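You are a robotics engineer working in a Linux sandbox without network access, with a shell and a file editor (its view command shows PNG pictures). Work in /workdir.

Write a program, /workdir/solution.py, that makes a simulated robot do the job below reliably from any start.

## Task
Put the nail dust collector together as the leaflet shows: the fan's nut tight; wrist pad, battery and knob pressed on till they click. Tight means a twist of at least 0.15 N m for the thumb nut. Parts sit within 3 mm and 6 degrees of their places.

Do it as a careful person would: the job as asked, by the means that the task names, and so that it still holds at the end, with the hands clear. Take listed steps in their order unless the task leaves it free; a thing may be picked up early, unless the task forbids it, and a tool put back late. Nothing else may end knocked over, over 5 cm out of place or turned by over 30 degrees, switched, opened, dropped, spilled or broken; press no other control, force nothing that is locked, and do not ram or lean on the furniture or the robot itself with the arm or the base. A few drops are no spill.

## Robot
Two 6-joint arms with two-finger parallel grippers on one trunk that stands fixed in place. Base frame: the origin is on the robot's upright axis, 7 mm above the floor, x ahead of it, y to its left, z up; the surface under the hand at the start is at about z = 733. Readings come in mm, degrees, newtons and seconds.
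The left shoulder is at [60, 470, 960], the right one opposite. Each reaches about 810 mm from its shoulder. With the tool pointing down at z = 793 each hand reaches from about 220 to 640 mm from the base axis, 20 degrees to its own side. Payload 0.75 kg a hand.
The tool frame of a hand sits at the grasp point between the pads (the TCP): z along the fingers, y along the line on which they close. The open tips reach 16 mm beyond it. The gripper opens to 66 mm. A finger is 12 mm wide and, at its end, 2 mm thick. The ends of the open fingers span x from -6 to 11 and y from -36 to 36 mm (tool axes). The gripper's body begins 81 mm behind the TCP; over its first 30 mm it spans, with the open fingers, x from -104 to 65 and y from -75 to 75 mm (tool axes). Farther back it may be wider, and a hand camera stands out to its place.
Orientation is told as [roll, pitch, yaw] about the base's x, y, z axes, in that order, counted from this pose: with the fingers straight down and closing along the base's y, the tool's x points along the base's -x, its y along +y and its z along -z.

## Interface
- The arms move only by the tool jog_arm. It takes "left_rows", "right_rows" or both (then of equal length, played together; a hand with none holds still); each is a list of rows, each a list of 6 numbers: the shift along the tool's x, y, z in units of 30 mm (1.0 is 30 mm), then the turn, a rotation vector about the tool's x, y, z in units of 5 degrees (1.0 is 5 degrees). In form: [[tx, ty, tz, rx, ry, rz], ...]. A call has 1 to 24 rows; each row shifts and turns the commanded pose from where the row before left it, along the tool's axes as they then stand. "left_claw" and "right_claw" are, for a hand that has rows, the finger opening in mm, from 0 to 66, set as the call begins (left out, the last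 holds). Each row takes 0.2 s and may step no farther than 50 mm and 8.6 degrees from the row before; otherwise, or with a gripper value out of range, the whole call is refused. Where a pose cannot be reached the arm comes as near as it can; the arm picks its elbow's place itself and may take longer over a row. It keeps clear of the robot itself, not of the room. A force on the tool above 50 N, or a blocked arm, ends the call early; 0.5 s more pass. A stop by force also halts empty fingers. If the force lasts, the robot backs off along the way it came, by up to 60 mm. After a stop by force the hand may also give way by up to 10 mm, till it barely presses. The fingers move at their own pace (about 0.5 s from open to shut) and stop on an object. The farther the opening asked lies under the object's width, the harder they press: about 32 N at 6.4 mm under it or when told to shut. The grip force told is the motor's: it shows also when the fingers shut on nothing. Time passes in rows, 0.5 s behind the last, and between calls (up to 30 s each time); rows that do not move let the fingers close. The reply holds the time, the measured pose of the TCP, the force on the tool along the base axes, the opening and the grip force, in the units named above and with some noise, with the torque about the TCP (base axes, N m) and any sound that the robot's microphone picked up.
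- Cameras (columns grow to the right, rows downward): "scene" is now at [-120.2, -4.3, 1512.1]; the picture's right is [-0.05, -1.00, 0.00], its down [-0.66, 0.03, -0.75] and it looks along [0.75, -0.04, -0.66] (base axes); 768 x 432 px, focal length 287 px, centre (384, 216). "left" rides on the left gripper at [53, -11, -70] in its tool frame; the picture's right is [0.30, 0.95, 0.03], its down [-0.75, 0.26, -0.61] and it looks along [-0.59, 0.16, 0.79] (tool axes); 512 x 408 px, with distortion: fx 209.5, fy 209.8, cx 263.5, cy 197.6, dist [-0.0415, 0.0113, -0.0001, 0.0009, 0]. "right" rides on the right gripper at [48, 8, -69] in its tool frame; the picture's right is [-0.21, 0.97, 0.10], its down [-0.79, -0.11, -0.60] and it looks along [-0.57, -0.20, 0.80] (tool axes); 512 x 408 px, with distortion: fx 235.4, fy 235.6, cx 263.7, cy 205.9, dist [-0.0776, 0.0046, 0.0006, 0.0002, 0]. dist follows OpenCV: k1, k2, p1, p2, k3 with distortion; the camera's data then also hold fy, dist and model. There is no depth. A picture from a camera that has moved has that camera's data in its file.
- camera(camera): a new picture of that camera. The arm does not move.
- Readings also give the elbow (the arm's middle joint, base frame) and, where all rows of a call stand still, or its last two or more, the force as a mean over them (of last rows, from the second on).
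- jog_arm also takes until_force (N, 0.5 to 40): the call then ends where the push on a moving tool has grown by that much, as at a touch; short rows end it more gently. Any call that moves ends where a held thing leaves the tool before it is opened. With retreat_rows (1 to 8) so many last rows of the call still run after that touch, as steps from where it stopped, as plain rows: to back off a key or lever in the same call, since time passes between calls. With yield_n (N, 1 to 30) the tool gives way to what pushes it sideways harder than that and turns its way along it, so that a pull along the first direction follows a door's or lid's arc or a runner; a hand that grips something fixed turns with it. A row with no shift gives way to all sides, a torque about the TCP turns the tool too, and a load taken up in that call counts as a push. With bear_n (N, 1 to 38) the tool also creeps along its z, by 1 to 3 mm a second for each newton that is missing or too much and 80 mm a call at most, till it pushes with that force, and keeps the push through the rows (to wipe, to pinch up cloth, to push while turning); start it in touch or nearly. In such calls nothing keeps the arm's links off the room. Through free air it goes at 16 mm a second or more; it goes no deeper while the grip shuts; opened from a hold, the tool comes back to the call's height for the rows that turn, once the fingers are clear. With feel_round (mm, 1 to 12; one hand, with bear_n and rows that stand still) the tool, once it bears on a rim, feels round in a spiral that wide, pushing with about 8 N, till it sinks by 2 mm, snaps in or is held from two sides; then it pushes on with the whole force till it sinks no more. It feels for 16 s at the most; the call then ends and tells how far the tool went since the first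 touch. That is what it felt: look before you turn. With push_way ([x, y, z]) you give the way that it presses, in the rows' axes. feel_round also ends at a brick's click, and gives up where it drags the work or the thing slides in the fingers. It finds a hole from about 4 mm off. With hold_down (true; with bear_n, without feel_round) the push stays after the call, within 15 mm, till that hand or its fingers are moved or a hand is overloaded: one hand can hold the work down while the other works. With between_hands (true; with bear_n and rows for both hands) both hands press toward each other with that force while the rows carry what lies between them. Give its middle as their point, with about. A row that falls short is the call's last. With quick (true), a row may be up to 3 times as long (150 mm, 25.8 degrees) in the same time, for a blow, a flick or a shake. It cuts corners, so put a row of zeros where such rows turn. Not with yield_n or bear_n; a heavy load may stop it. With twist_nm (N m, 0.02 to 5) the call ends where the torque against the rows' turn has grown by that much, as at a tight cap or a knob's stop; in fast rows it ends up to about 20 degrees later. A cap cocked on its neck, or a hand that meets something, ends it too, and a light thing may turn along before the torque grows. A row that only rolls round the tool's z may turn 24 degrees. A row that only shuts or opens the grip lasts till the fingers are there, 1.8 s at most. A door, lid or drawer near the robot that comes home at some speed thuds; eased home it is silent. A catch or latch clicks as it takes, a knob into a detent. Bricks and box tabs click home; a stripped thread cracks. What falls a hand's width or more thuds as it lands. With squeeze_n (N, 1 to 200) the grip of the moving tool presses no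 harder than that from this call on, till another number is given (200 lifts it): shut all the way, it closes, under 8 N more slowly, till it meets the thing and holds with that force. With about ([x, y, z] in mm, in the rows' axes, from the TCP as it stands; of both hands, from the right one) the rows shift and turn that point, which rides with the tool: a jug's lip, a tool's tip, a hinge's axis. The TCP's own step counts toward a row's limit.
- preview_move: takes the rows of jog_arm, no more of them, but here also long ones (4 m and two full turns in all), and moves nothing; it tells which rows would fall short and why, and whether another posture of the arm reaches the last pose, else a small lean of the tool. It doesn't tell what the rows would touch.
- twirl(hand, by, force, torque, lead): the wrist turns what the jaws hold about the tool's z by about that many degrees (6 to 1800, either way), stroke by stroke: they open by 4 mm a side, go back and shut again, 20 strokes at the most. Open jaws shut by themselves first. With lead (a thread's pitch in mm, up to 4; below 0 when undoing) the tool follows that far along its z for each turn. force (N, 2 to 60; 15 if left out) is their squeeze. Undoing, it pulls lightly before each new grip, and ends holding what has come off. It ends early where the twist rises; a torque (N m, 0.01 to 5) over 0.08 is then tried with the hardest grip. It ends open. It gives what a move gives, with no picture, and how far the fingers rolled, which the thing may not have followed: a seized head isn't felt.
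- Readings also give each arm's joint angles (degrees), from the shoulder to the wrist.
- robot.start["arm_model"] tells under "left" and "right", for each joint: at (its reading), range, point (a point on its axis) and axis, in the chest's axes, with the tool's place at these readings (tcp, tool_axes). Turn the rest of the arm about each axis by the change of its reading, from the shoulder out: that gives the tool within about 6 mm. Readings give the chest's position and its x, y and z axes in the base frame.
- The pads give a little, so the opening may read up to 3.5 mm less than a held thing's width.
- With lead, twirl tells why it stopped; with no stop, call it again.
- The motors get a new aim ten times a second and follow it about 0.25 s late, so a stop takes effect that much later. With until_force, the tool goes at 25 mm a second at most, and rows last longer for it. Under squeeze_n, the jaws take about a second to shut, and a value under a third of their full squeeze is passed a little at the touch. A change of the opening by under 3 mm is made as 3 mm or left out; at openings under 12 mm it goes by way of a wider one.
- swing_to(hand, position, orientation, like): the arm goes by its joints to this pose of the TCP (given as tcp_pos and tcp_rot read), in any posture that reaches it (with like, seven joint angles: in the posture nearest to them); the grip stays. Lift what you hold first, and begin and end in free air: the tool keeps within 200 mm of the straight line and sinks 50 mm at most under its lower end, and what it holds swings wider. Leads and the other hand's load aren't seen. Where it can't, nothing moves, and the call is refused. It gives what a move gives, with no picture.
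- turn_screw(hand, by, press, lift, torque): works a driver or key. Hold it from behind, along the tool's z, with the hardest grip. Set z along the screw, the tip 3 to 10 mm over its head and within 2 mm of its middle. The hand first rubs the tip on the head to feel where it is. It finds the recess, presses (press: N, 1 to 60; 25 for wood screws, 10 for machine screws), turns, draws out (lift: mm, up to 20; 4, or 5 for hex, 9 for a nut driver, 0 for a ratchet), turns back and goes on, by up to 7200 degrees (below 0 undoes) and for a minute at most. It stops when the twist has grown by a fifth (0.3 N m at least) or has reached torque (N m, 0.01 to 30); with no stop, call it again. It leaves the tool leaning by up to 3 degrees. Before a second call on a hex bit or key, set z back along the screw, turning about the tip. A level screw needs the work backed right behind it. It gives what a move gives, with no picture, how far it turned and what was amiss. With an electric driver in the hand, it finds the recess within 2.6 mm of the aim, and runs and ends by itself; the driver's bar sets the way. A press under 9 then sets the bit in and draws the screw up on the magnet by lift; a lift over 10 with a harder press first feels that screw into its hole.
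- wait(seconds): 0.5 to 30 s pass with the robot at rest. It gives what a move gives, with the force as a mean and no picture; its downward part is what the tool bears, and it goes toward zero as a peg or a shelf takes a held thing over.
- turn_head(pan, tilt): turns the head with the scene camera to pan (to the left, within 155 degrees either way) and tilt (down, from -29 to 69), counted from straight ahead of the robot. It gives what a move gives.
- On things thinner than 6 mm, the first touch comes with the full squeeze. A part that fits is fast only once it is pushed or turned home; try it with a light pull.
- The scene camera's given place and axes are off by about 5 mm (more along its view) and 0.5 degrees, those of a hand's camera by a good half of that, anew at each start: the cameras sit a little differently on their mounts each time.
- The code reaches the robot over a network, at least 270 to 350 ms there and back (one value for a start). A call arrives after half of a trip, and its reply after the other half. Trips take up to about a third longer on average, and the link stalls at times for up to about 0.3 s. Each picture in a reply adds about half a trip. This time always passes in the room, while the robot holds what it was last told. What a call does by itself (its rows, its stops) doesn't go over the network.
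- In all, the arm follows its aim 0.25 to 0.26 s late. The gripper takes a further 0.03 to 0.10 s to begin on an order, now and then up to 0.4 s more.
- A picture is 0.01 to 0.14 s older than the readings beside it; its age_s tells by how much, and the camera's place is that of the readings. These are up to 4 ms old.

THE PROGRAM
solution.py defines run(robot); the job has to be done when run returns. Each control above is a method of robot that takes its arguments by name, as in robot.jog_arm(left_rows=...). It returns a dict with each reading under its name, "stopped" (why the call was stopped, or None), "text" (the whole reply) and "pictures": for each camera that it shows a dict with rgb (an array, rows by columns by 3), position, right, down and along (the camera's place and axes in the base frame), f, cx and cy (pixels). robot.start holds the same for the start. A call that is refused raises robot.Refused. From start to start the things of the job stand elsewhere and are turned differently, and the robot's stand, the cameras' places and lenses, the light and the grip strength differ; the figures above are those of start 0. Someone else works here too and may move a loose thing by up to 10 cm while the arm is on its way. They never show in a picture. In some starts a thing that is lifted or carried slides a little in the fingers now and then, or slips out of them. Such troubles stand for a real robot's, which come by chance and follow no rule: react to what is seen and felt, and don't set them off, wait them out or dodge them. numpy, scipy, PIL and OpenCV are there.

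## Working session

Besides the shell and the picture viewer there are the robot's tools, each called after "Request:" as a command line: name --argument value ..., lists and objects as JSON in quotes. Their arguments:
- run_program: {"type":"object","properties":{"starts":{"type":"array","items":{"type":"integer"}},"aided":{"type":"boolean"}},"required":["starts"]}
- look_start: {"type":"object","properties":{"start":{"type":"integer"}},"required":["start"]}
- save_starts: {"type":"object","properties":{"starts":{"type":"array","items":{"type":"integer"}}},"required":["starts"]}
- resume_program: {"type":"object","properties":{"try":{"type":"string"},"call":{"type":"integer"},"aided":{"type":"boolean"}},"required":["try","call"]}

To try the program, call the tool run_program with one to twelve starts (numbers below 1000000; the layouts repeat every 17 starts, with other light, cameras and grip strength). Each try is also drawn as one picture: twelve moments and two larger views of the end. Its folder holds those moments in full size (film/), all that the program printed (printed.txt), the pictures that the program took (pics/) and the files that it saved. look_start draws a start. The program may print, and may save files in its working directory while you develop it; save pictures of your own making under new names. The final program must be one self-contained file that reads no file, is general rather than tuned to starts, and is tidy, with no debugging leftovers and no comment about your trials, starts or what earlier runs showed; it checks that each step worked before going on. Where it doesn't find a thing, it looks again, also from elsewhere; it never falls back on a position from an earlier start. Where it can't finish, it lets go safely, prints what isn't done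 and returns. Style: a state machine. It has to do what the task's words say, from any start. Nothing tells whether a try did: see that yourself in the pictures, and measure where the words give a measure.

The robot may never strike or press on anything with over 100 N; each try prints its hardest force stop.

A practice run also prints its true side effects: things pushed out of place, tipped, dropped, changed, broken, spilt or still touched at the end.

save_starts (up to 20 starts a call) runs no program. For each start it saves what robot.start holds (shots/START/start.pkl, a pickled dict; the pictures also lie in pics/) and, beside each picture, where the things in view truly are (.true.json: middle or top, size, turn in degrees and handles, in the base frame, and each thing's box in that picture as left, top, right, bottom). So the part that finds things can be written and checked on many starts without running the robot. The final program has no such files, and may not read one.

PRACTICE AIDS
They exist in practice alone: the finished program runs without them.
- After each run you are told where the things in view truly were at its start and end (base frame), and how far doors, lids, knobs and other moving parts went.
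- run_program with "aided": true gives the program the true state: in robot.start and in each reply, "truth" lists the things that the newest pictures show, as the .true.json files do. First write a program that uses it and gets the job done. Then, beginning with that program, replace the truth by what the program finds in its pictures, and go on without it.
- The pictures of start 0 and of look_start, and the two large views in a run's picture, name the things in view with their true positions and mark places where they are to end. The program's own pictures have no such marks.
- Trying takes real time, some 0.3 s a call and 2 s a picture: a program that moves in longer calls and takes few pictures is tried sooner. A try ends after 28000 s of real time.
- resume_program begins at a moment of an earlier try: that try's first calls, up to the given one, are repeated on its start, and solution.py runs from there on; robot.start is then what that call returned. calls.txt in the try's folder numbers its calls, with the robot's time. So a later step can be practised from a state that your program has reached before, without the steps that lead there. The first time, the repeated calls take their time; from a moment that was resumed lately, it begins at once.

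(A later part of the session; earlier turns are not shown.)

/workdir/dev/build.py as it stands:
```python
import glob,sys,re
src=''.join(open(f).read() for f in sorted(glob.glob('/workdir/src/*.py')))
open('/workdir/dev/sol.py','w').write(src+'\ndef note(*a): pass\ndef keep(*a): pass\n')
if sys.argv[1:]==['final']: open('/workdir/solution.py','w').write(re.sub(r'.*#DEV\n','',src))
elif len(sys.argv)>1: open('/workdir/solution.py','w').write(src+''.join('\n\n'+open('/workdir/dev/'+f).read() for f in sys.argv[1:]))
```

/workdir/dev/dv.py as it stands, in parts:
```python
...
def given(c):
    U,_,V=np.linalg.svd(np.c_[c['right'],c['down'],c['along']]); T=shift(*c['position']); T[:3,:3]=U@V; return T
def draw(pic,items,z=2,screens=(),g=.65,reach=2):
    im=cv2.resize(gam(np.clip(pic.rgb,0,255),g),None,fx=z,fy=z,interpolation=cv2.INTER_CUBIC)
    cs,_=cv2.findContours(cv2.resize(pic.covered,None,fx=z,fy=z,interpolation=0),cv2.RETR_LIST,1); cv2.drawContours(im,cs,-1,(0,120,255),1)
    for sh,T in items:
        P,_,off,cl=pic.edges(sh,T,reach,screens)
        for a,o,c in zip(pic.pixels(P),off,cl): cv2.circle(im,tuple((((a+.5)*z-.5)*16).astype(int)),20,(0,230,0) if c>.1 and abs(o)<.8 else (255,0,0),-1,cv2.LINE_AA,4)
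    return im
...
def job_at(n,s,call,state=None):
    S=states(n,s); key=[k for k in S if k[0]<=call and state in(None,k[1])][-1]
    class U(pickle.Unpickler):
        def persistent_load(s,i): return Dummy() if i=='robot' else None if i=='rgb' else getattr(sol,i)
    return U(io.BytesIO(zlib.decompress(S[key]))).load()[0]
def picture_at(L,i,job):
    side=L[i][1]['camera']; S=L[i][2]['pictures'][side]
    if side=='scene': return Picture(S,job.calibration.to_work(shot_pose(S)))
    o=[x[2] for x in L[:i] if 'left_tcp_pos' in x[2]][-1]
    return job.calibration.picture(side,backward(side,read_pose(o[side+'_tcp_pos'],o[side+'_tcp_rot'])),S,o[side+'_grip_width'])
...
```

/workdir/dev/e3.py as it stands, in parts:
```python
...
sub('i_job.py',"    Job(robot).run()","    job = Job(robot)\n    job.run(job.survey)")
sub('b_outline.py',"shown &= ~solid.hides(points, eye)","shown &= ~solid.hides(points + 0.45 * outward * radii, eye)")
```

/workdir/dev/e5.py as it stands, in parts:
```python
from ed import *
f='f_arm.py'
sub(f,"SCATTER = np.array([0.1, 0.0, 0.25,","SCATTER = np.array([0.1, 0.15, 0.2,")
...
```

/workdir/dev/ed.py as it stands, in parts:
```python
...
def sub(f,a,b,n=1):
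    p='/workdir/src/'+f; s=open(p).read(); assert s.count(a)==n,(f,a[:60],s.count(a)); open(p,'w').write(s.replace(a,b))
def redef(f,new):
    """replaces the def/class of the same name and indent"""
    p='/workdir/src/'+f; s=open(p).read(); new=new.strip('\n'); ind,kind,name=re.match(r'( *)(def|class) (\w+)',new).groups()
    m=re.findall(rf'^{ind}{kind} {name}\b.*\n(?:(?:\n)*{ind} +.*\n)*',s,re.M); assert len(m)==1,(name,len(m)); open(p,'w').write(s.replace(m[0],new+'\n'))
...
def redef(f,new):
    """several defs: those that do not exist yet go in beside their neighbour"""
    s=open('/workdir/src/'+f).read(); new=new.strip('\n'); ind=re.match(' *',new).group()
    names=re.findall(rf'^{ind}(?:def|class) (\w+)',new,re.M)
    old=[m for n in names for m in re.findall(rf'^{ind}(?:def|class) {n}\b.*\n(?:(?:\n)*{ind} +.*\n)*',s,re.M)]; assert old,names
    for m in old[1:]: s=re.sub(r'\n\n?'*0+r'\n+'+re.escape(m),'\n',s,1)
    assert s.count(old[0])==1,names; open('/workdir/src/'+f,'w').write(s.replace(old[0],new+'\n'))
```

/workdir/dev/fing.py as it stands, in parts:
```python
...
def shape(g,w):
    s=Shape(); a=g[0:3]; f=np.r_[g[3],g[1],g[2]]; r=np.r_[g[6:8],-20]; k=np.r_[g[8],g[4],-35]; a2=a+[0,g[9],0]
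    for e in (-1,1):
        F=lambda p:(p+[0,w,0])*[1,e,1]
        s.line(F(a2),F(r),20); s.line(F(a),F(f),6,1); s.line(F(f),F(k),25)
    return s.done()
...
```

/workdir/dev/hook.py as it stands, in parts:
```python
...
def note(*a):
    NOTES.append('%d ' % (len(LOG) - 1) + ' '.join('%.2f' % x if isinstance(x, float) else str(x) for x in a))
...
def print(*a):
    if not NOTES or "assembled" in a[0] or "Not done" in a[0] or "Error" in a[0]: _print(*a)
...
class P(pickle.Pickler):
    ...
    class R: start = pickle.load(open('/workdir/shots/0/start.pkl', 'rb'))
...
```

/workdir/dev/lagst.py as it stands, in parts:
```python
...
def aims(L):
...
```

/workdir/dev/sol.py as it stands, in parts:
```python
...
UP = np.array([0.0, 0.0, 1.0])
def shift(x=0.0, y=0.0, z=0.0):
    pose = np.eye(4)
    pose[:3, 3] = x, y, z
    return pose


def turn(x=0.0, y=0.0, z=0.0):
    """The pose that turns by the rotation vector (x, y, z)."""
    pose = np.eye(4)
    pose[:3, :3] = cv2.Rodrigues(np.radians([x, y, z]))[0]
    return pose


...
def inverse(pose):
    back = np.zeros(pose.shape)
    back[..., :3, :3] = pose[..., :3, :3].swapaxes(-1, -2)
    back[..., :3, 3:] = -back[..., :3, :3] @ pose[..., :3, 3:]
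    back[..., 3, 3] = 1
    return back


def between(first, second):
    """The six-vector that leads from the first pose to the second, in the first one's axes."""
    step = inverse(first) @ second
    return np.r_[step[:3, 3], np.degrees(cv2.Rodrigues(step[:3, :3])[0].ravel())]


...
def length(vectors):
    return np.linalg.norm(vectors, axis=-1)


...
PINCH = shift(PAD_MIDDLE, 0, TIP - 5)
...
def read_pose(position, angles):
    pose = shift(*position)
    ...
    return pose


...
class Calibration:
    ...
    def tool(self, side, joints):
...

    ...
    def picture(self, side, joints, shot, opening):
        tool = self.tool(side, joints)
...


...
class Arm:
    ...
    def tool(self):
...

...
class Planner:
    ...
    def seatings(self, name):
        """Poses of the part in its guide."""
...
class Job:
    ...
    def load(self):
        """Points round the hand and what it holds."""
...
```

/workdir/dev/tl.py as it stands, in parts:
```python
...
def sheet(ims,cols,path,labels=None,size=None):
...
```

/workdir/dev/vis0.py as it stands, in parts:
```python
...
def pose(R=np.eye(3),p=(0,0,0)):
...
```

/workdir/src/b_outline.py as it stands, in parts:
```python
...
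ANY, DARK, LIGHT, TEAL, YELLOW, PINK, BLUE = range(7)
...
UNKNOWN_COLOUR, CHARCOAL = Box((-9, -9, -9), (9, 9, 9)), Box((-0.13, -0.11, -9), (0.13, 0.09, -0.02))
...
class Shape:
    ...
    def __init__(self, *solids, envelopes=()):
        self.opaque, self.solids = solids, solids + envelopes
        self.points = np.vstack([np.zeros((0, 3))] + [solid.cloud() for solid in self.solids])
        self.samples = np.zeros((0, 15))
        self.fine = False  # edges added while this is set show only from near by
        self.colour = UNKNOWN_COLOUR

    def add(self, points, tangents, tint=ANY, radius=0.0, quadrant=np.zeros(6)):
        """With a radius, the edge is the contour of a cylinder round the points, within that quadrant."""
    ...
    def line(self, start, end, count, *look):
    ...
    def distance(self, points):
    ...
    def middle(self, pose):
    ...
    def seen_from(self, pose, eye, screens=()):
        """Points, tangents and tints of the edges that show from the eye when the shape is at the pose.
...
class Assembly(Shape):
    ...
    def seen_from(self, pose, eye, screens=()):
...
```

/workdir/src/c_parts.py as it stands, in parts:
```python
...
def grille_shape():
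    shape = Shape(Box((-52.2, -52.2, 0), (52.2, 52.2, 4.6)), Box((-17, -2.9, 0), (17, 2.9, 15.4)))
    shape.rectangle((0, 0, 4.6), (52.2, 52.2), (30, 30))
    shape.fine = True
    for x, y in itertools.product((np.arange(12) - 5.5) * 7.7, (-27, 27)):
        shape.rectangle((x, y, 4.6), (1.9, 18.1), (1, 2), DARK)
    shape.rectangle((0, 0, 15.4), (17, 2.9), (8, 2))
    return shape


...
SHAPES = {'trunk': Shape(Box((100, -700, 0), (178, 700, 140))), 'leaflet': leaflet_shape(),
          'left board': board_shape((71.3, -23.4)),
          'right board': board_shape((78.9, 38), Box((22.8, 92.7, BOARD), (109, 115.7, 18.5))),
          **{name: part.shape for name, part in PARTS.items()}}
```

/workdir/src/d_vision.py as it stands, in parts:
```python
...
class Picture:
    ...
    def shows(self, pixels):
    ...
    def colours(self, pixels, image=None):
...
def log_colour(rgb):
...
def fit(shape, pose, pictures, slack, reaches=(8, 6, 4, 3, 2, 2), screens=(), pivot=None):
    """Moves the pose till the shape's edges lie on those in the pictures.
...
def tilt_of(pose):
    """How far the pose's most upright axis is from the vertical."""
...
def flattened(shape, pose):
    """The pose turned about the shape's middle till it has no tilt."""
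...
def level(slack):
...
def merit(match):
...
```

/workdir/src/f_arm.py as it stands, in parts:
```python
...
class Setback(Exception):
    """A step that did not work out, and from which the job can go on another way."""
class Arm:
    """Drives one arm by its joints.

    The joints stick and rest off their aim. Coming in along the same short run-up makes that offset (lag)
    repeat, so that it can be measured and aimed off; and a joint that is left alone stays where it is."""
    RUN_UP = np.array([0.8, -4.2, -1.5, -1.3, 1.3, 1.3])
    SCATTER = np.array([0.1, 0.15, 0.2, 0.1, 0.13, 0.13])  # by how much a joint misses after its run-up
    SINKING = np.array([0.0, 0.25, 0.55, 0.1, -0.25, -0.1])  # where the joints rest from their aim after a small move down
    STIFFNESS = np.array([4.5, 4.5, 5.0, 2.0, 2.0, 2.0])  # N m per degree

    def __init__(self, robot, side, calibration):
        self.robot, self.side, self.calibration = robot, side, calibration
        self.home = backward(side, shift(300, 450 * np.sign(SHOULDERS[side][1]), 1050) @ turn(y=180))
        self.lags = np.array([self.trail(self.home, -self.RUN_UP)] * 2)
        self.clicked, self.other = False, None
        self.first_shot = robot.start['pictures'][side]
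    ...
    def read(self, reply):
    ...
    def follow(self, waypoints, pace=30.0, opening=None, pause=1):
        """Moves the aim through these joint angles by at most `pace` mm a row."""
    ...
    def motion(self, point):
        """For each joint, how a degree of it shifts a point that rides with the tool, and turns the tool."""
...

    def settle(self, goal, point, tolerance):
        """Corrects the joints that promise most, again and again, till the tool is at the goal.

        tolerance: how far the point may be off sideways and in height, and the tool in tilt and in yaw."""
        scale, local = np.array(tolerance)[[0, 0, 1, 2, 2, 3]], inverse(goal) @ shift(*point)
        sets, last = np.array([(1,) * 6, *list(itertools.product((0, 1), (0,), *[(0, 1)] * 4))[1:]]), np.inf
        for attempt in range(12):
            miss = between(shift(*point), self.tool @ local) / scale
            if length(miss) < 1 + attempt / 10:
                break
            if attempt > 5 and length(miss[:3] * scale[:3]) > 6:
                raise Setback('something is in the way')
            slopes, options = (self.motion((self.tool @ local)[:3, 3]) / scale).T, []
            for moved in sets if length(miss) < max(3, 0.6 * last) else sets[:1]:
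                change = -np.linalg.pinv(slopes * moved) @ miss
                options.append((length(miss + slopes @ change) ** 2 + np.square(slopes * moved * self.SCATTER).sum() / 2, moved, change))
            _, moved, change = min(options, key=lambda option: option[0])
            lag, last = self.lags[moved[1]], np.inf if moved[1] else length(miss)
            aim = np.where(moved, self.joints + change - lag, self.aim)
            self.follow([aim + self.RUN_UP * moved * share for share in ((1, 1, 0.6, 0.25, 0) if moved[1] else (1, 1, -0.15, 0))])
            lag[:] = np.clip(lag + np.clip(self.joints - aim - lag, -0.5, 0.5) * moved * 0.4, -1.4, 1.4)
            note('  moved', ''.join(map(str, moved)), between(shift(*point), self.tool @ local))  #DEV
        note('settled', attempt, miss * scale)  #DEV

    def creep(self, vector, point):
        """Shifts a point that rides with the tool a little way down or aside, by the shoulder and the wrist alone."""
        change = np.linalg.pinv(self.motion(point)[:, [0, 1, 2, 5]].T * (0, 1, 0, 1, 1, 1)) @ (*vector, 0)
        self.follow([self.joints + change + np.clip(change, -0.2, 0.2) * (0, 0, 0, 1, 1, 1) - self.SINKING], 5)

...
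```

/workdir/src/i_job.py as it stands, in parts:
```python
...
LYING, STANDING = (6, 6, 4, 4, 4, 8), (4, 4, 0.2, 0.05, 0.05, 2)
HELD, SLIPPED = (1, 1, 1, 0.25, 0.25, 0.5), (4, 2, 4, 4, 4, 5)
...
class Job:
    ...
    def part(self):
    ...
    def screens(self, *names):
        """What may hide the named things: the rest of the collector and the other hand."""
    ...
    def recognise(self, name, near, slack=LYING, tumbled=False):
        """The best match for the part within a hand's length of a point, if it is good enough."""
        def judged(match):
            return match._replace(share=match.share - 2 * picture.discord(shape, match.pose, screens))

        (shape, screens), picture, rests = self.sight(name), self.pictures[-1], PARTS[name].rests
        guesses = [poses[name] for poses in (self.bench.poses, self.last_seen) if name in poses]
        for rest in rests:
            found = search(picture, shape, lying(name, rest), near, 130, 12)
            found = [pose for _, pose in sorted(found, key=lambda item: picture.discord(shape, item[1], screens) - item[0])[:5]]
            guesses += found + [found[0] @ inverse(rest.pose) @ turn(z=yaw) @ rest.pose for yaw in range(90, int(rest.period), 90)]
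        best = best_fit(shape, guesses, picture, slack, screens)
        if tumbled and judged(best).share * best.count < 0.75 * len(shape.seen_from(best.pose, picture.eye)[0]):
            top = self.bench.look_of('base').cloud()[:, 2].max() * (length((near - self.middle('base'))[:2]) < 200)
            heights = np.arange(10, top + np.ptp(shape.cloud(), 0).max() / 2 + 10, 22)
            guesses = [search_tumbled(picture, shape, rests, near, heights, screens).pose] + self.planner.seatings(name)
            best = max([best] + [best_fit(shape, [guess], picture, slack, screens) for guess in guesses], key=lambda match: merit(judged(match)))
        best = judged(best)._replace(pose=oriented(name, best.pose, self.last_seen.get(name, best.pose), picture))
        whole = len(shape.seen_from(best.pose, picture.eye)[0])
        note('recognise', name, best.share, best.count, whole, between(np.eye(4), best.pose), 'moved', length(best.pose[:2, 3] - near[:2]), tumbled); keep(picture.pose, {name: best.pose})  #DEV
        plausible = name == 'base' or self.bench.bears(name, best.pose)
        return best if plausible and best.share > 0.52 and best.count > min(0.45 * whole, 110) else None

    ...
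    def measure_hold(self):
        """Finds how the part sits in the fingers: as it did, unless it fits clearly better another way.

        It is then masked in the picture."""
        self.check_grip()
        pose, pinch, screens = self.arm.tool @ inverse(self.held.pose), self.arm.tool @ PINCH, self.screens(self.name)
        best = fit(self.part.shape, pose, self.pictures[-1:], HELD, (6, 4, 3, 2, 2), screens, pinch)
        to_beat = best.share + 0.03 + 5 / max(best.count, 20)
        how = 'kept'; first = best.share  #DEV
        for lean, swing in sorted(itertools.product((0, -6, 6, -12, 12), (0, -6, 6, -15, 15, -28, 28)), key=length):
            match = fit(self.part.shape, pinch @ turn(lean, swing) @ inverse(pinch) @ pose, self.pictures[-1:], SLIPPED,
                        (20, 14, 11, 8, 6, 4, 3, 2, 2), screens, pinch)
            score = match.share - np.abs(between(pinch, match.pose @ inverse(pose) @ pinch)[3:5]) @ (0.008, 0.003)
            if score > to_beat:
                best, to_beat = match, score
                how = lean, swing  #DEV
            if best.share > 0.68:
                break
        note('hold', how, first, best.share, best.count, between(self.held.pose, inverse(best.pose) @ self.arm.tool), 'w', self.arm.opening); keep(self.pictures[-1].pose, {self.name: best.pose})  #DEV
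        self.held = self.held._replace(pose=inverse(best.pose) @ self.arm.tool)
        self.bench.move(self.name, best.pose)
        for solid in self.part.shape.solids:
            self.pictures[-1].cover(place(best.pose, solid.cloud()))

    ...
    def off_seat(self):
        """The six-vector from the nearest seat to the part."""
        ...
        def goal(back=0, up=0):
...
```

```bash
cd /workdir/dev; cat > dr6.py <<'E'
from lagst import *
import glob
G=defaultdict(list); H=defaultdict(list)
for d in glob.glob('/workdir/runs/040_start*'):
    r=40; s=d.split('start')[-1]
    L=load(r,s); A=aims(L)
    N={int(l.split()[0]):l.split()[2] for l in open(d+'/notes.txt') if ' moved 0' in l[:22] or ' moved 1' in l[:22]}
    rp=lambda o,side: read_pose(o[side+'_tcp_pos'],o[side+'_tcp_rot'])
    M={side:inverse(rp(L[0][2],side))@given(L[0][2]['pictures'][side]) for side in('left','right')}
    for i in N:
        side=A[i][0]; st=int(A[i][2][2]<70)
        if L[i+1][0]=='camera':
            T=given(L[i+1][2]['pictures'][side])@inverse(M[side]); G[st,N[i][1]].append((T-rp(L[i][2],side))[:3,3])
        if N[i][1]=='0' and i-1 in A: H[st,N.get(i-1,'xx')[1],N[i][2]].append((A[i][2]-A[i-1][2])[:3]*(1-np.array([int(c) for c in N[i][:3]])))
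for k in sorted(G): X=np.array(G[k]); print(k,len(X),X.mean(0),X.std(0))
for k in sorted(H): X=np.array(H[k]); print('unmoved',k,len(X),X.mean(0),X.std(0))
E
python dr6.py
```

```text
(0, '0') 54 [-0.05  0.04 -0.03] [0.23 0.23 0.2 ]
(0, '1') 11 [ 0.05  0.08 -0.26] [0.25 0.24 0.32]
(1, '0') 23 [-0.01  0.01 -0.03] [0.31 0.21 0.24]
(1, '1') 1 [0.28 0.28 0.35] [0. 0. 0.]
unmoved (0, '0', '0') 142 [-0.01  0.02  0.08] [0.06 0.06 0.14]
unmoved (0, '0', '1') 57 [-0.01  0.03  0.  ] [0.07 0.06 0.  ]
unmoved (0, '1', '0') 57 [-0.04  0.13  0.1 ] [0.08 0.11 0.14]
unmoved (0, '1', '1') 21 [-0.07  0.15  0.  ] [0.06 0.13 0.  ]
unmoved (0, 'x', '0') 1 [ 0.    0.18 -0.21] [0. 0. 0.]
unmoved (0, 'x', '1') 30 [0.01 0.12 0.  ] [0.07 0.11 0.  ]
unmoved (1, '0', '0') 92 [-0.    0.02  0.14] [0.04 0.07 0.25]
unmoved (1, '0', '1') 58 [-0.01  0.05  0.  ] [0.06 0.11 0.  ]
unmoved (1, '1', '0') 40 [-0.08  0.21  0.16] [0.08 0.16 0.28]
unmoved (1, '1', '1') 20 [-0.05  0.14  0.  ] [0.04 0.15 0.  ]
unmoved (1, 'x', '1') 35 [0.01 0.08 0.  ] [0.07 0.14 0.  ]
```

```bash
cd /workdir/dev; grep -n -A12 "def discord" ../src/d_vision.py; grep -n -A8 "def spacing" ../src/d_vision.py; grep -n "discord" ../src/*.py | cut -c1-170; grep -n -A14 "^def filter_shape" ../src/c_parts.py
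```

```text
78:    def discord(self, shape, pose, screens=()):
79-        """How far the colour inside the shape's edges is from the one that it should have."""
80-        pixels = self.pixels(0.7 * shape.seen_from(pose, self.eye, screens)[0] + 0.3 * shape.middle(pose))
81-        if not self.shows(pixels).any():
82-            return 0.0
83-        colour = np.median(log_colour(self.colours(pixels[None, self.shows(pixels)]))[0], 0)
84-        return max(0.0, shape.colour.distance(np.r_[-np.diff(colour), (colour.mean() - self.brightness) / 2]))
85-
86-    def plan_view(self, low, high, pitch, height):
87-        """Log colours of a level plane on a grid over x (rows) and y (columns), and where it is in view."""
88-        grid = np.stack(np.meshgrid(np.arange(low[0], high[0], pitch), np.arange(low[1], high[1], pitch), [height],
89-                                    indexing='ij'), -1)[:, :, 0]
90-        blur = 0.4 * pitch * self.focal[0] / length(grid.mean((0, 1)) - self.eye)
73:    def spacing(self, points):
74-        """Weights by which points that crowd together in the picture count as one."""
75-        pixels = (self.pixels(points) @ (1, 1j)).astype(np.complex64)
76-        return 1 / np.maximum(1 - np.abs(pixels[:, None] - pixels) / 5, 0).sum(1)
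77-
78-    def discord(self, shape, pose, screens=()):
79-        """How far the colour inside the shape's edges is from the one that it should have."""
80-        pixels = self.pixels(0.7 * shape.seen_from(pose, self.eye, screens)[0] + 0.3 * shape.middle(pose))
81-        if not self.shows(pixels).any():
../src/d_vision.py:78:    def discord(self, shape, pose, screens=()):
../src/d_vision.py:233:        return match._replace(share=match.share - 3 * np.mean(gaps < -2) - 2 * picture.discord(shape, match.pose, screens))
../src/i_job.py:201:            return match._replace(share=match.share - 2 * picture.discord(shape, match.pose, screens))
../src/i_job.py:207:            found = [pose for _, pose in sorted(found, key=lambda item: picture.discord(shape, item[1], screens) - item[0])[:5]]
../src/i_job.py:635:            if match.share - self.pictures[0].discord(part.shape, match.pose, self.screens(name)) < 0.4 or not self.in_guide():
64:def filter_shape(tint):
65-    bars = [Box((-52, y - half, 0), (52, y + half, 15.5)) for y, half in ((-50, 2), (0, 3.7), (50, 2))]
66-    shape = Shape(Box((-52, -52, 0), (52, 52, 5.8)), *bars, *[Box((x - 2, -52, 0), (x + 2, 52, 15.5)) for x in (-50, 50)])
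67-    shape.rounded_box((-52, -52, 0.5), (52, 52, 15.5), 0.1, (22, 22, 2), tint)
68-    for y in (-25.85, 25.85):
69-        shape.rectangle((0, y, 5.8), (-48, 22.15), (16, 7), tint)
70-    shape.fine = True
71-    for y in (-25.85, 25.85):
72-        shape.rectangle((0, y, 15.5), (48, 22.15), (20, 9))
73-    return shape
74-
75-
76-def grille_shape():
77-    shape = Shape(Box((-52.2, -52.2, 0), (52.2, 52.2, 4.6)), Box((-17, -2.9, 0), (17, 2.9, 15.4)))
78-    shape.rectangle((0, 0, 4.6), (52.2, 52.2), (30, 30))
```

```bash
cd /workdir/dev; cat > p.py <<'E'
from ed import *
redef('d_vision.py','''
    def discord(self, shape, pose, screens=()):
        """What speaks against the pose: a wrong colour inside the shape's edges, or that they all fall on one line."""
        pixels = self.pixels(0.7 * shape.seen_from(pose, self.eye, screens)[0] + 0.3 * shape.middle(pose))
        pixels = pixels[self.shows(pixels)]
        if len(pixels) < 3:
            return 0.0
        colour = np.median(log_colour(self.colours(pixels[None]))[0], 0)
        long, short = np.linalg.svd(pixels - pixels.mean(0), compute_uv=False)
        return max(0.0, shape.colour.distance(np.r_[-np.diff(colour), (colour.mean() - self.brightness) / 2]), 0.5 - 3 * short / long)
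''')
sub('b_outline.py',"""        self.colour = UNKNOWN_COLOUR
""","""        self.colour = UNKNOWN_COLOUR
        self.aliases = []  # moves after which most of the edges fit again
""")
sub('c_parts.py',"""(1.9, 18.1), (1, 2), DARK)
""","""(1.9, 18.1), (1, 8 if abs(x) > 40 else 2), DARK)
    shape.aliases = [shift(7.7 * slots) for slots in (-2, -1, 1, 2)]
""")
redef('d_vision.py','''
def unaliased(shape, match, picture, slack, screens, pivot=None):
    """The match, or a better one that is shifted by a period of the shape's pattern."""
    return max([match] + [fit(shape, match.pose @ alias, [picture], slack, (6, 4, 3, 2, 2), screens, pivot) for alias in shape.aliases], key=merit)


def best_fit(shape, guesses, picture, slack, screens=()):
    """The best fit from any of the guesses. The thing is taken to lie flat unless it fits clearly better tilted."""
    def best(poses, allowed):
        match = max((fit(shape, pose, [picture], allowed, (10, 8, 6, 4, 3, 2, 2), screens) for pose in poses), key=merit)
        return unaliased(shape, match, picture, allowed, screens)

    free = best(guesses, slack)
    if tilt_of(free.pose) < 0.5:
        return free
    flat = best([flattened(shape, pose) for pose in [free.pose] + guesses], level(slack))
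    return flat if merit(flat) > 0.85 * merit(free) else free
''')
sub('i_job.py',"""                break
        note('hold', how""","""                break
        best = unaliased(self.part.shape, best, self.pictures[-1], SLIPPED, screens, pinch)
        note('hold', how""")
sub('f_arm.py',"""    SINKING =""","""    SLIP = np.array([-0.06, 0.17, 0.12, 0, 0, 0])  # how far a joint gives when it is first shaken by the others
    SINKING =""")
redef('f_arm.py','''
    def settle(self, goal, point, tolerance):
        """Corrects the joints that promise most, again and again, till the tool is at the goal.

        tolerance: how far the point may be off sideways and in height, and the tool in tilt and in yaw."""
        scale, local = np.array(tolerance)[[0, 0, 1, 2, 2, 3]], inverse(goal) @ shift(*point)
        sets = np.array([(1,) * 6, *list(itertools.product((0, 1), (0,), *[(0, 1)] * 4))[1:]])
        last, all_moved = np.inf, True
        for attempt in range(12):
            miss = between(shift(*point), self.tool @ local) / scale
            if length(miss) < 1 + attempt / 7:
                break
            if attempt > 5 and all_moved and length(miss[:3] * scale[:3]) > 7:
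                raise Setback('something is in the way')
            slopes, options = (self.motion((self.tool @ local)[:3, 3]) / scale).T, []
            for moved in sets if all_moved or length(miss) < max(3, 0.6 * last) else sets[:1]:
                slip = self.SLIP * (1 - moved) * (1 if all_moved else 0.3)
                change = -np.linalg.pinv(slopes * moved) @ (miss + slopes @ slip)
                scatter = np.square(slopes * (moved * self.SCATTER + slip)).sum() / 2
                options.append((length(miss + slopes @ (change + slip)) ** 2 + scatter, moved, change))
            _, moved, change = min(options, key=lambda option: option[0])
            lag, last, all_moved = self.lags[moved[1]], length(miss), moved.all()
            aim = np.where(moved, self.joints + change - lag, self.aim)
            self.follow([aim + self.RUN_UP * moved * share for share in ((1, 1, 0.6, 0.25, 0) if all_moved else (1, 1, -0.15, 0))])
            lag[:] = np.clip(lag + np.clip(self.joints - aim - lag, -0.5, 0.5) * moved * 0.4, -1.4, 1.4)
            note('  moved', ''.join(map(str, moved)), between(shift(*point), self.tool @ local))  #DEV
        note('settled', attempt, miss * scale)  #DEV
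''')
E
python p.py && python build.py hook.py && cat > q3.py <<'E'
from dv import *
sol.note=lambda *a: print(*a); sol.keep=lambda *a:None
L=load(40,72)
def at(i,st=None):
    J=job_at(40,72,i,st); J.bench.shapes.update(SHAPES); o=[x[2] for x in L[:i] if 'left_tcp_pos' in x[2]][-1]; J.arm.read(o); J.pictures=[picture_at(L,i,J)]; return J
J=at(408,'lift'); J.measure_hold(); a=draw(picture_at(L,408,J),[(SHAPES['grille'],J.bench.poses['grille'])])
J=at(427,'check'); m=best_fit(SHAPES['grille'], J.planner.seatings('grille'), J.pictures[0], (1.5, 1.5, 5, 3, 3, 5), J.screens('grille')); J.bench.poses['grille']=m.pose; print(m.share,J.off_seat()); b=draw(J.pictures[0],[(SHAPES['grille'],m.pose)])
J=at(435,'find'); m=J.recognise('grille',np.array([343,-30,90.]),LYING,True); J.bench.poses['grille']=m.pose; print(J.off_seat()); c=draw(J.pictures[0],[(SHAPES['grille'],m.pose)])
J=at(437,'find'); print(J.recognise('grille',np.array([633,-84,10.]),LYING,True) is None)
J=at(440,'find'); print(J.recognise('grille',np.array([560,300,10.]),LYING,True) is None)
sheet([a,b,c],3,'a.png',[408,427,435],(512,408))
E
python q3.py
```

```text
hold (0, 0) 0.33890079188581734 0.5525237457125115 225 [ 7.1  -3.14 -6.96 -1.43  1.03  0.51] w 6.6
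0.9316452427085741 [-11.35   2.71  -0.27  -0.16   2.71   0.63]
recognise grille 0.9323872790089819 332 332 [344.94 -27.4   91.64   0.02  -0.02  83.7 ] moved 3.247547747285903 True
[ 9.79 -0.1  -0.26  0.   -0.03  0.54]
recognise grille 0.9173595927798864 37 62 [ 703.72 -145.38   48.77  100.57   15.3   129.21] moved 93.64606664857502 True
False
recognise grille 0.5392749803809155 325 325 [360.48  -5.32 104.86  -0.04   0.15  83.98] moved 364.7291909436818 True
False
```

View /workdir/pics/a.png

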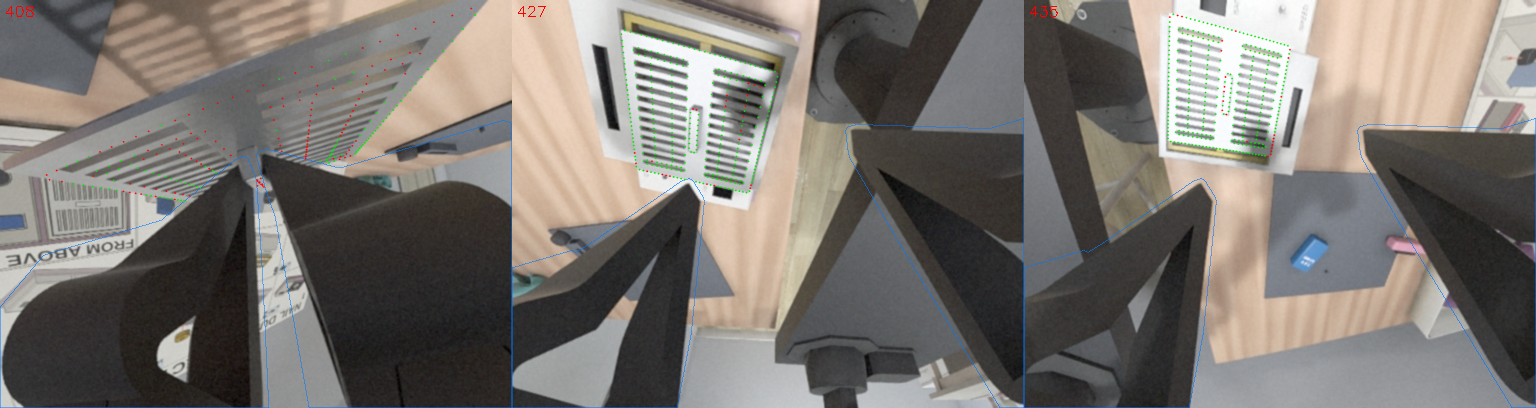

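```bash
cd /workdir/dev; cat > q4.py <<'E'
from dv import *
exec(open('q3.py').read().split("J=at(408")[0])
J=at(408,'lift'); pose,pinch=J.arm.tool@inverse(J.held.pose),J.arm.tool@PINCH; R=[]; sh=SHAPES['grille']
for dx,sw,le in itertools.product((-12,-8,-4,0,4,8,12),(-12,-6,0,6,12),(-6,0,6)):
    m=fit(sh,pinch@turn(le,sw)@inverse(pinch)@pose@shift(dx),J.pictures,SLIPPED,(20,14,11,8,6,4,3,2,2),(),pinch); R.append((m.share,m.count,(dx,sw,le),m.pose))
R.sort(key=lambda r:-r[0])
for r in R[:12]: print(round(r[0],2),r[1],r[2],between(pose,r[3]))
sheet([draw(J.pictures[0],[(sh,r[3])]) for r in R[:1]],1,'a.png',[0],(768,612))
E
python q4.py
```

```text
0.84 223 (8, -6, 0) [ 4.4   0.05  1.29  0.24 -1.21 -0.96]
0.83 223 (4, 0, 0) [ 4.37  0.05  1.3   0.24 -1.2  -0.96]
0.83 223 (4, 0, -6) [ 4.37  0.04  1.3   0.24 -1.19 -0.95]
0.79 213 (12, 0, -6) [12.04 -0.1   1.46  0.25 -1.2  -0.96]
0.78 213 (12, 0, 6) [12.04 -0.09  1.46  0.22 -1.21 -1.02]
0.78 213 (12, 0, 0) [12.04 -0.1   1.46  0.24 -1.2  -0.99]
0.71 218 (-12, 0, -6) [-10.86   0.29   0.96   0.25  -1.13  -0.9 ]
0.67 217 (-8, -6, 0) [-11.1    0.3    0.98   0.24  -1.23  -0.99]
0.66 218 (-12, 0, 0) [-11.09   0.31   0.97   0.24  -1.22  -0.98]
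0.66 217 (-8, -6, -6) [-11.1    0.3    0.98   0.24  -1.23  -0.96]
0.66 222 (-4, 0, -6) [-3.4   0.15  1.15  0.25 -1.22 -0.98]
0.65 222 (-4, 0, 0) [-3.41  0.16  1.15  0.23 -1.23 -1.02]
```

View /workdir/pics/a.png

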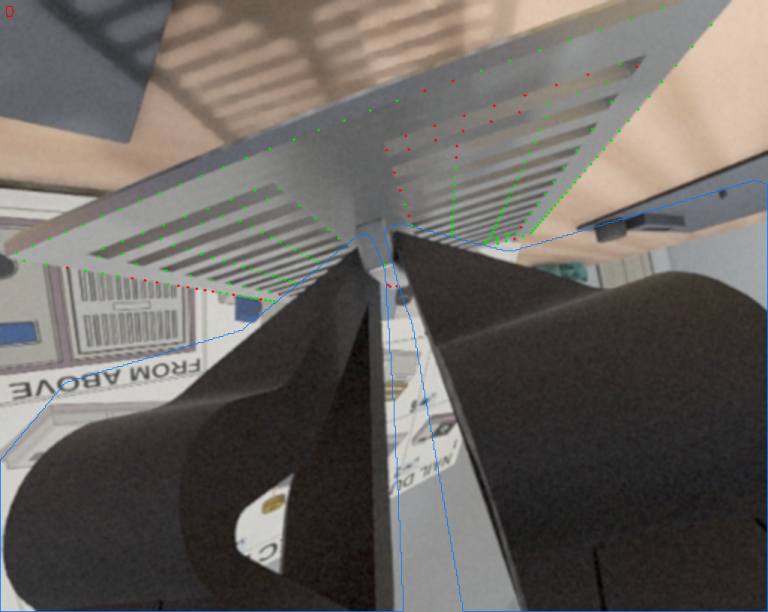

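```bash
cd /workdir/dev; cat > p.py <<'E'
from ed import *
sub('i_job.py',"""            match = fit(self.part.shape, pinch @ turn(lean, swing) @ inverse(pinch) @ pose, self.pictures[-1:], SLIPPED,
                        (20, 14, 11, 8, 6, 4, 3, 2, 2), screens, pinch)
""","""            guesses = [shift(*np.cross(UP, pinch[:3, 1]) * slide) @ pinch @ turn(lean, swing) @ inverse(pinch) @ pose for slide in (0, -4, 4)]
            match = max((fit(self.part.shape, guess, self.pictures[-1:], SLIPPED, (20, 14, 11, 8, 6, 4, 3, 2, 2), screens, pinch)
                         for guess in guesses), key=merit)
""")
sub('i_job.py',"""        whole = len(shape.seen_from(best.pose, picture.eye)[0])
""","""        whole = max(len(shape.seen_from(pose, picture.eye)[0]) for pose in (best.pose, shift(*best.pose[:3, 3]) @ rests[0].pose))
""")
E
python p.py && python build.py hook.py && python q3.py
```

```text
hold (0, 0) 0.33890079188581734 0.83189015652389 223 [ 3.36 -0.14 -2.27 -0.58  1.19 -0.81] w 6.6
0.9316452427085741 [-11.35   2.71  -0.27  -0.16   2.71   0.63]
recognise grille 0.9323872790089819 332 332 [344.94 -27.4   91.64   0.02  -0.02  83.7 ] moved 3.247547747285903 True
[ 9.79 -0.1  -0.26  0.   -0.03  0.54]
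recognise grille 0.9173595927798864 37 332 [ 703.72 -145.38   48.77  100.57   15.3   129.21] moved 93.64606664857502 True
True
recognise grille 0.5392749803809155 325 325 [360.48  -5.32 104.86  -0.04   0.15  83.98] moved 364.7291909436818 True
False
```

Request:
run_program --starts '[72,79,89,96,97,98,99,100]' --aided true

```text
start 72: the program ran to its end; ended at 1435 s after 576 calls; force stops 0; side effects: none; picture: runs/041_start72/film.png
truly, at the start (base frame, mm): dust collector base middle [421.0, 32.0, 766.0], turned 107.0 degrees; black fan rotor middle [640.0, -331.0, 755.0], turned -90.0 degrees; white fan duct middle [485.0, 457.0, 784.0], turned -76.0 degrees; teal carbon filter middle [389.0, -204.0, 752.0], turned -109.0 degrees; yellow pleated filter middle [437.0, 261.0, 753.0], turned 101.0 degrees; metal grille middle [627.0, -80.0, 751.0], turned 86.0 degrees; thumb nut middle [363.0, 153.0, 746.0], turned -176.0 degrees; pink wrist pad middle [708.0, -271.0, 758.0], turned -13.0 degrees; blue battery pack middle [490.0, -273.0, 757.0], turned -31.0 degrees; black speed knob middle [633.0, 258.0, 754.0], turned 179.0 degrees; filter board middle [484.0, 336.0, 749.0], turned -72.0 degrees
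truly, at the end (base frame, mm): dust collector base middle [361.0, -2.0, 766.0], turned 84.0 degrees; white fan duct middle [357.0, -40.0, 795.0], turned 85.0 degrees; yellow pleated filter middle [345.0, -39.0, 822.0], turned -95.0 degrees; metal grille middle [346.0, -39.0, 837.0], turned 85.0 degrees; pink wrist pad middle [413.0, -45.0, 838.0], turned 85.0 degrees; blue battery pack middle [333.0, 66.0, 792.0], turned -96.0 degrees; black speed knob middle [401.0, 59.0, 788.0], turned 171.0 degrees; filter board middle [484.0, 336.0, 749.0], turned -72.0 degrees; duct board middle [558.0, -257.0, 747.0], turned -90.0 degrees
The collector is assembled.

start 79: the program ran to its end; ended at 1251 s after 529 calls; force stops 0; side effects: none; picture: runs/041_start79/film.png
truly, at the start (base frame, mm): dust collector base middle [438.0, -78.0, 765.0], turned -174.0 degrees; black fan rotor middle [592.0, 137.0, 754.0], turned -125.0 degrees; white fan duct middle [630.0, 324.0, 782.0], turned -26.0 degrees; teal carbon filter middle [468.0, -247.0, 752.0], turned -16.0 degrees; yellow pleated filter middle [425.0, -400.0, 752.0], turned 92.0 degrees; metal grille middle [658.0, -201.0, 749.0], turned 110.0 degrees; thumb nut middle [373.0, 52.0, 745.0], turned 108.0 degrees; pink wrist pad middle [560.0, -413.0, 760.0], turned -6.0 degrees; blue battery pack middle [406.0, 237.0, 756.0], turned -126.0 degrees; black speed knob middle [710.0, -404.0, 747.0], turned 18.0 degrees; duct board middle [513.0, 237.0, 746.0], turned -102.0 degrees; filter board middle [530.0, -370.0, 748.0], turned -97.0 degrees
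truly, at the end (base frame, mm): dust collector base middle [433.0, -90.0, 765.0], turned -180.0 degrees; white fan duct middle [470.0, -89.0, 793.0], turned -180.0 degrees; yellow pleated filter middle [470.0, -101.0, 820.0], turned -180.0 degrees; metal grille middle [470.0, -101.0, 835.0], turned -180.0 degrees; pink wrist pad middle [470.0, -34.0, 836.0], turned 0.0 degrees; blue battery pack middle [369.0, -125.0, 790.0], turned 0.0 degrees; black speed knob middle [369.0, -57.0, 787.0], turned 18.0 degrees; filter board middle [530.0, -370.0, 748.0], turned -97.0 degrees; duct board middle [513.0, 237.0, 746.0], turned -102.0 degrees
The collector is assembled.

start 89: the program ran to its end; ended at 1586 s after 609 calls; force stops 0; side effects: none; picture: runs/041_start89/film.png
truly, at the start (base frame, mm): dust collector base middle [421.0, 33.0, 766.0], turned 107.0 degrees; black fan rotor middle [640.0, -331.0, 755.0], turned -89.0 degrees; white fan duct middle [485.0, 457.0, 784.0], turned -76.0 degrees; teal carbon filter middle [390.0, -204.0, 752.0], turned -109.0 degrees; yellow pleated filter middle [437.0, 262.0, 753.0], turned 101.0 degrees; metal grille middle [627.0, -80.0, 751.0], turned 86.0 degrees; thumb nut middle [363.0, 153.0, 746.0], turned -176.0 degrees; pink wrist pad middle [709.0, -267.0, 758.0], turned -16.0 degrees; blue battery pack middle [490.0, -272.0, 757.0], turned -30.0 degrees; black speed knob middle [633.0, 258.0, 754.0], turned 179.0 degrees; filter board middle [483.0, 336.0, 749.0], turned -72.0 degrees; duct board middle [558.0, -257.0, 747.0], turned -89.0 degrees
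truly, at the end (base frame, mm): dust collector base middle [348.0, 2.0, 766.0], turned 90.0 degrees; white fan duct middle [348.0, -36.0, 795.0], turned 91.0 degrees; yellow pleated filter middle [336.0, -36.0, 822.0], turned 91.0 degrees; metal grille middle [336.0, -36.0, 837.0], turned 91.0 degrees; pink wrist pad middle [404.0, -35.0, 838.0], turned 90.0 degrees; blue battery pack middle [313.0, 67.0, 791.0], turned -90.0 degrees; black speed knob middle [382.0, 67.0, 788.0], turned 132.0 degrees; filter board middle [484.0, 336.0, 749.0], turned -72.0 degrees; duct board middle [557.0, -257.0, 747.0], turned -89.0 degrees
The collector is assembled.

start 96: the program ran to its end; ended at 1315 s after 545 calls; force stops 0; side effects: none; picture: runs/041_start96/film.png
truly, at the start (base frame, mm): dust collector base middle [438.0, -78.0, 765.0], turned -174.0 degrees; black fan rotor middle [592.0, 137.0, 754.0], turned -125.0 degrees; white fan duct middle [630.0, 324.0, 782.0], turned -26.0 degrees; teal carbon filter middle [468.0, -247.0, 752.0], turned -16.0 degrees; yellow pleated filter middle [425.0, -400.0, 752.0], turned 92.0 degrees; metal grille middle [658.0, -201.0, 749.0], turned 110.0 degrees; thumb nut middle [373.0, 52.0, 745.0], turned 108.0 degrees; pink wrist pad middle [560.0, -413.0, 760.0], turned -6.0 degrees; blue battery pack middle [406.0, 237.0, 756.0], turned -126.0 degrees; black speed knob middle [710.0, -404.0, 747.0], turned 18.0 degrees; filter board middle [530.0, -370.0, 748.0], turned -97.0 degrees; duct board middle [513.0, 237.0, 746.0], turned -102.0 degrees
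truly, at the end (base frame, mm): dust collector base middle [434.0, -92.0, 765.0], turned 178.0 degrees; white fan duct middle [472.0, -93.0, 793.0], turned 178.0 degrees; yellow pleated filter middle [471.0, -104.0, 820.0], turned 178.0 degrees; metal grille middle [472.0, -104.0, 835.0], turned 178.0 degrees; pink wrist pad middle [473.0, -37.0, 836.0], turned -2.0 degrees; blue battery pack middle [369.0, -124.0, 790.0], turned -2.0 degrees; black speed knob middle [371.0, -56.0, 787.0], turned 17.0 degrees; filter board middle [530.0, -370.0, 748.0], turned -97.0 degrees; duct board middle [513.0, 237.0, 746.0], turned -102.0 degrees
The collector is assembled.

start 97: the program ran to its end; ended at 1301 s after 524 calls; force stops 0; side effects: none; picture: runs/041_start97/film.png
truly, at the start (base frame, mm): dust collector base middle [546.0, -40.0, 770.0], turned -85.0 degrees; black fan rotor middle [639.0, 132.0, 759.0], turned 35.0 degrees; white fan duct middle [642.0, 371.0, 788.0], turned -41.0 degrees; teal carbon filter middle [367.0, -254.0, 757.0], turned 66.0 degrees; yellow pleated filter middle [411.0, -455.0, 757.0], turned -175.0 degrees; metal grille middle [569.0, -263.0, 757.0], turned -21.0 degrees; thumb nut middle [378.0, -19.0, 750.0], turned -64.0 degrees; pink wrist pad middle [588.0, -436.0, 765.0], turned -104.0 degrees; blue battery pack middle [505.0, 327.0, 761.0], turned 91.0 degrees; black speed knob middle [731.0, -353.0, 752.0], turned -31.0 degrees; duct board middle [551.0, 234.0, 751.0], turned -90.0 degrees; filter board middle [523.0, -363.0, 753.0], turned -83.0 degrees
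truly, at the end (base frame, mm): dust collector base middle [371.0, -62.0, 770.0], turned -57.0 degrees; white fan duct middle [350.0, -29.0, 799.0], turned -57.0 degrees; yellow pleated filter middle [359.0, -23.0, 826.0], turned -57.0 degrees; metal grille middle [359.0, -22.0, 842.0], turned -57.0 degrees; pink wrist pad middle [302.0, -60.0, 843.0], turned -57.0 degrees; blue battery pack middle [436.0, -97.0, 796.0], turned -57.0 degrees; black speed knob middle [378.0, -135.0, 792.0], turned 67.0 degrees; filter board middle [523.0, -363.0, 753.0], turned -83.0 degrees; duct board middle [551.0, 234.0, 751.0], turned -90.0 degrees
The collector is assembled.

start 98: the program ran to its end; ended at 1756 s after 698 calls; force stops 0; side effects: none; picture: runs/041_start98/film.png
truly, at the start (base frame, mm): dust collector base middle [416.0, -8.0, 769.0], turned 179.0 degrees; black fan rotor middle [539.0, 185.0, 758.0], turned 82.0 degrees; white fan duct middle [462.0, 372.0, 787.0], turned -76.0 degrees; teal carbon filter middle [387.0, -208.0, 756.0], turned 84.0 degrees; yellow pleated filter middle [401.0, -375.0, 756.0], turned 89.0 degrees; metal grille middle [529.0, -226.0, 756.0], turned 96.0 degrees; thumb nut middle [267.0, 64.0, 749.0], turned -80.0 degrees; pink wrist pad middle [521.0, -387.0, 765.0], turned -139.0 degrees; blue battery pack middle [309.0, 350.0, 760.0], turned 123.0 degrees; black speed knob middle [607.0, -313.0, 755.0], turned 116.0 degrees; duct board middle [408.0, 269.0, 749.0], turned -86.0 degrees; filter board middle [453.0, -291.0, 751.0], turned -88.0 degrees; leaflet middle [713.0, -16.0, 875.0], turned -86.0 degrees
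truly, at the end (base frame, mm): dust collector base middle [362.0, 39.0, 769.0], turned 180.0 degrees; white fan duct middle [401.0, 39.0, 799.0], turned 180.0 degrees; yellow pleated filter middle [400.0, 28.0, 827.0], turned 180.0 degrees; metal grille middle [401.0, 28.0, 843.0], turned 0.0 degrees; pink wrist pad middle [401.0, 97.0, 844.0], turned 0.0 degrees; blue battery pack middle [294.0, 4.0, 796.0], turned 179.0 degrees; black speed knob middle [295.0, 74.0, 792.0], turned 179.0 degrees; duct board middle [408.0, 269.0, 749.0], turned -86.0 degrees; filter board middle [453.0, -291.0, 751.0], turned -88.0 degrees
The collector is assembled.

start 99: the program ran to its end; ended at 1477 s after 564 calls; force stops 0; side effects: none; picture: runs/041_start99/film.png
truly, at the start (base frame, mm): dust collector base middle [457.0, -75.0, 769.0], turned -79.0 degrees; black fan rotor middle [522.0, 126.0, 758.0], turned -4.0 degrees; white fan duct middle [482.0, 378.0, 785.0], turned 25.0 degrees; teal carbon filter middle [357.0, -456.0, 756.0], turned -86.0 degrees; yellow pleated filter middle [506.0, -281.0, 756.0], turned 174.0 degrees; metal grille middle [342.0, -308.0, 756.0], turned 107.0 degrees; thumb nut middle [309.0, 56.0, 749.0], turned -80.0 degrees; pink wrist pad middle [526.0, -458.0, 766.0], turned 92.0 degrees; blue battery pack middle [405.0, 207.0, 760.0], turned -177.0 degrees; black speed knob middle [483.0, -465.0, 757.0], turned 173.0 degrees; duct board middle [460.0, 204.0, 750.0], turned -85.0 degrees; filter board middle [424.0, -396.0, 752.0], turned -88.0 degrees; leaflet middle [737.0, -158.0, 875.0], turned -95.0 degrees
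truly, at the end (base frame, mm): dust collector base middle [354.0, -88.0, 769.0], turned -31.0 degrees; white fan duct middle [321.0, -69.0, 798.0], turned -30.0 degrees; yellow pleated filter middle [326.0, -59.0, 825.0], turned 150.0 degrees; metal grille middle [327.0, -59.0, 840.0], turned 150.0 degrees; pink wrist pad middle [293.0, -118.0, 842.0], turned 150.0 degrees; blue battery pack middle [427.0, -92.0, 794.0], turned -31.0 degrees; black speed knob middle [392.0, -151.0, 791.0], turned 168.0 degrees; filter board middle [423.0, -395.0, 752.0], turned -89.0 degrees; duct board middle [460.0, 204.0, 750.0], turned -85.0 degrees
The collector is assembled.

start 100: the program ran to its end; ended at 1855 s after 749 calls; force stops 0; side effects: none; picture: runs/041_start100/film.png
truly, at the start (base frame, mm): dust collector base middle [458.0, -110.0, 762.0], turned -177.0 degrees; black fan rotor middle [457.0, 124.0, 751.0], turned -11.0 degrees; white fan duct middle [498.0, 362.0, 778.0], turned 75.0 degrees; teal carbon filter middle [480.0, -308.0, 749.0], turned -173.0 degrees; yellow pleated filter middle [375.0, -500.0, 749.0], turned -20.0 degrees; metal grille middle [297.0, -367.0, 749.0], turned -93.0 degrees; thumb nut middle [374.0, 65.0, 742.0], turned -171.0 degrees; pink wrist pad middle [542.0, -442.0, 759.0], turned 97.0 degrees; blue battery pack middle [327.0, 288.0, 753.0], turned 33.0 degrees; black speed knob middle [464.0, -503.0, 750.0], turned -168.0 degrees; duct board middle [430.0, 214.0, 743.0], turned -90.0 degrees; filter board middle [436.0, -390.0, 745.0], turned -83.0 degrees; leaflet middle [719.0, -42.0, 869.0], turned -94.0 degrees
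truly, at the end (base frame, mm): dust collector base middle [392.0, -107.0, 762.0], turned -166.0 degrees; white fan duct middle [428.0, -98.0, 791.0], turned -165.0 degrees; yellow pleated filter middle [430.0, -109.0, 817.0], turned 15.0 degrees; metal grille middle [431.0, -109.0, 832.0], turned 15.0 degrees; pink wrist pad middle [414.0, -45.0, 833.0], turned -165.0 degrees; blue battery pack middle [338.0, -156.0, 787.0], turned 13.0 degrees; black speed knob middle [322.0, -90.0, 784.0], turned 145.0 degrees; filter board middle [436.0, -390.0, 745.0], turned -83.0 degrees; duct board middle [430.0, 214.0, 743.0], turned -90.0 degrees
The collector is assembled.
```

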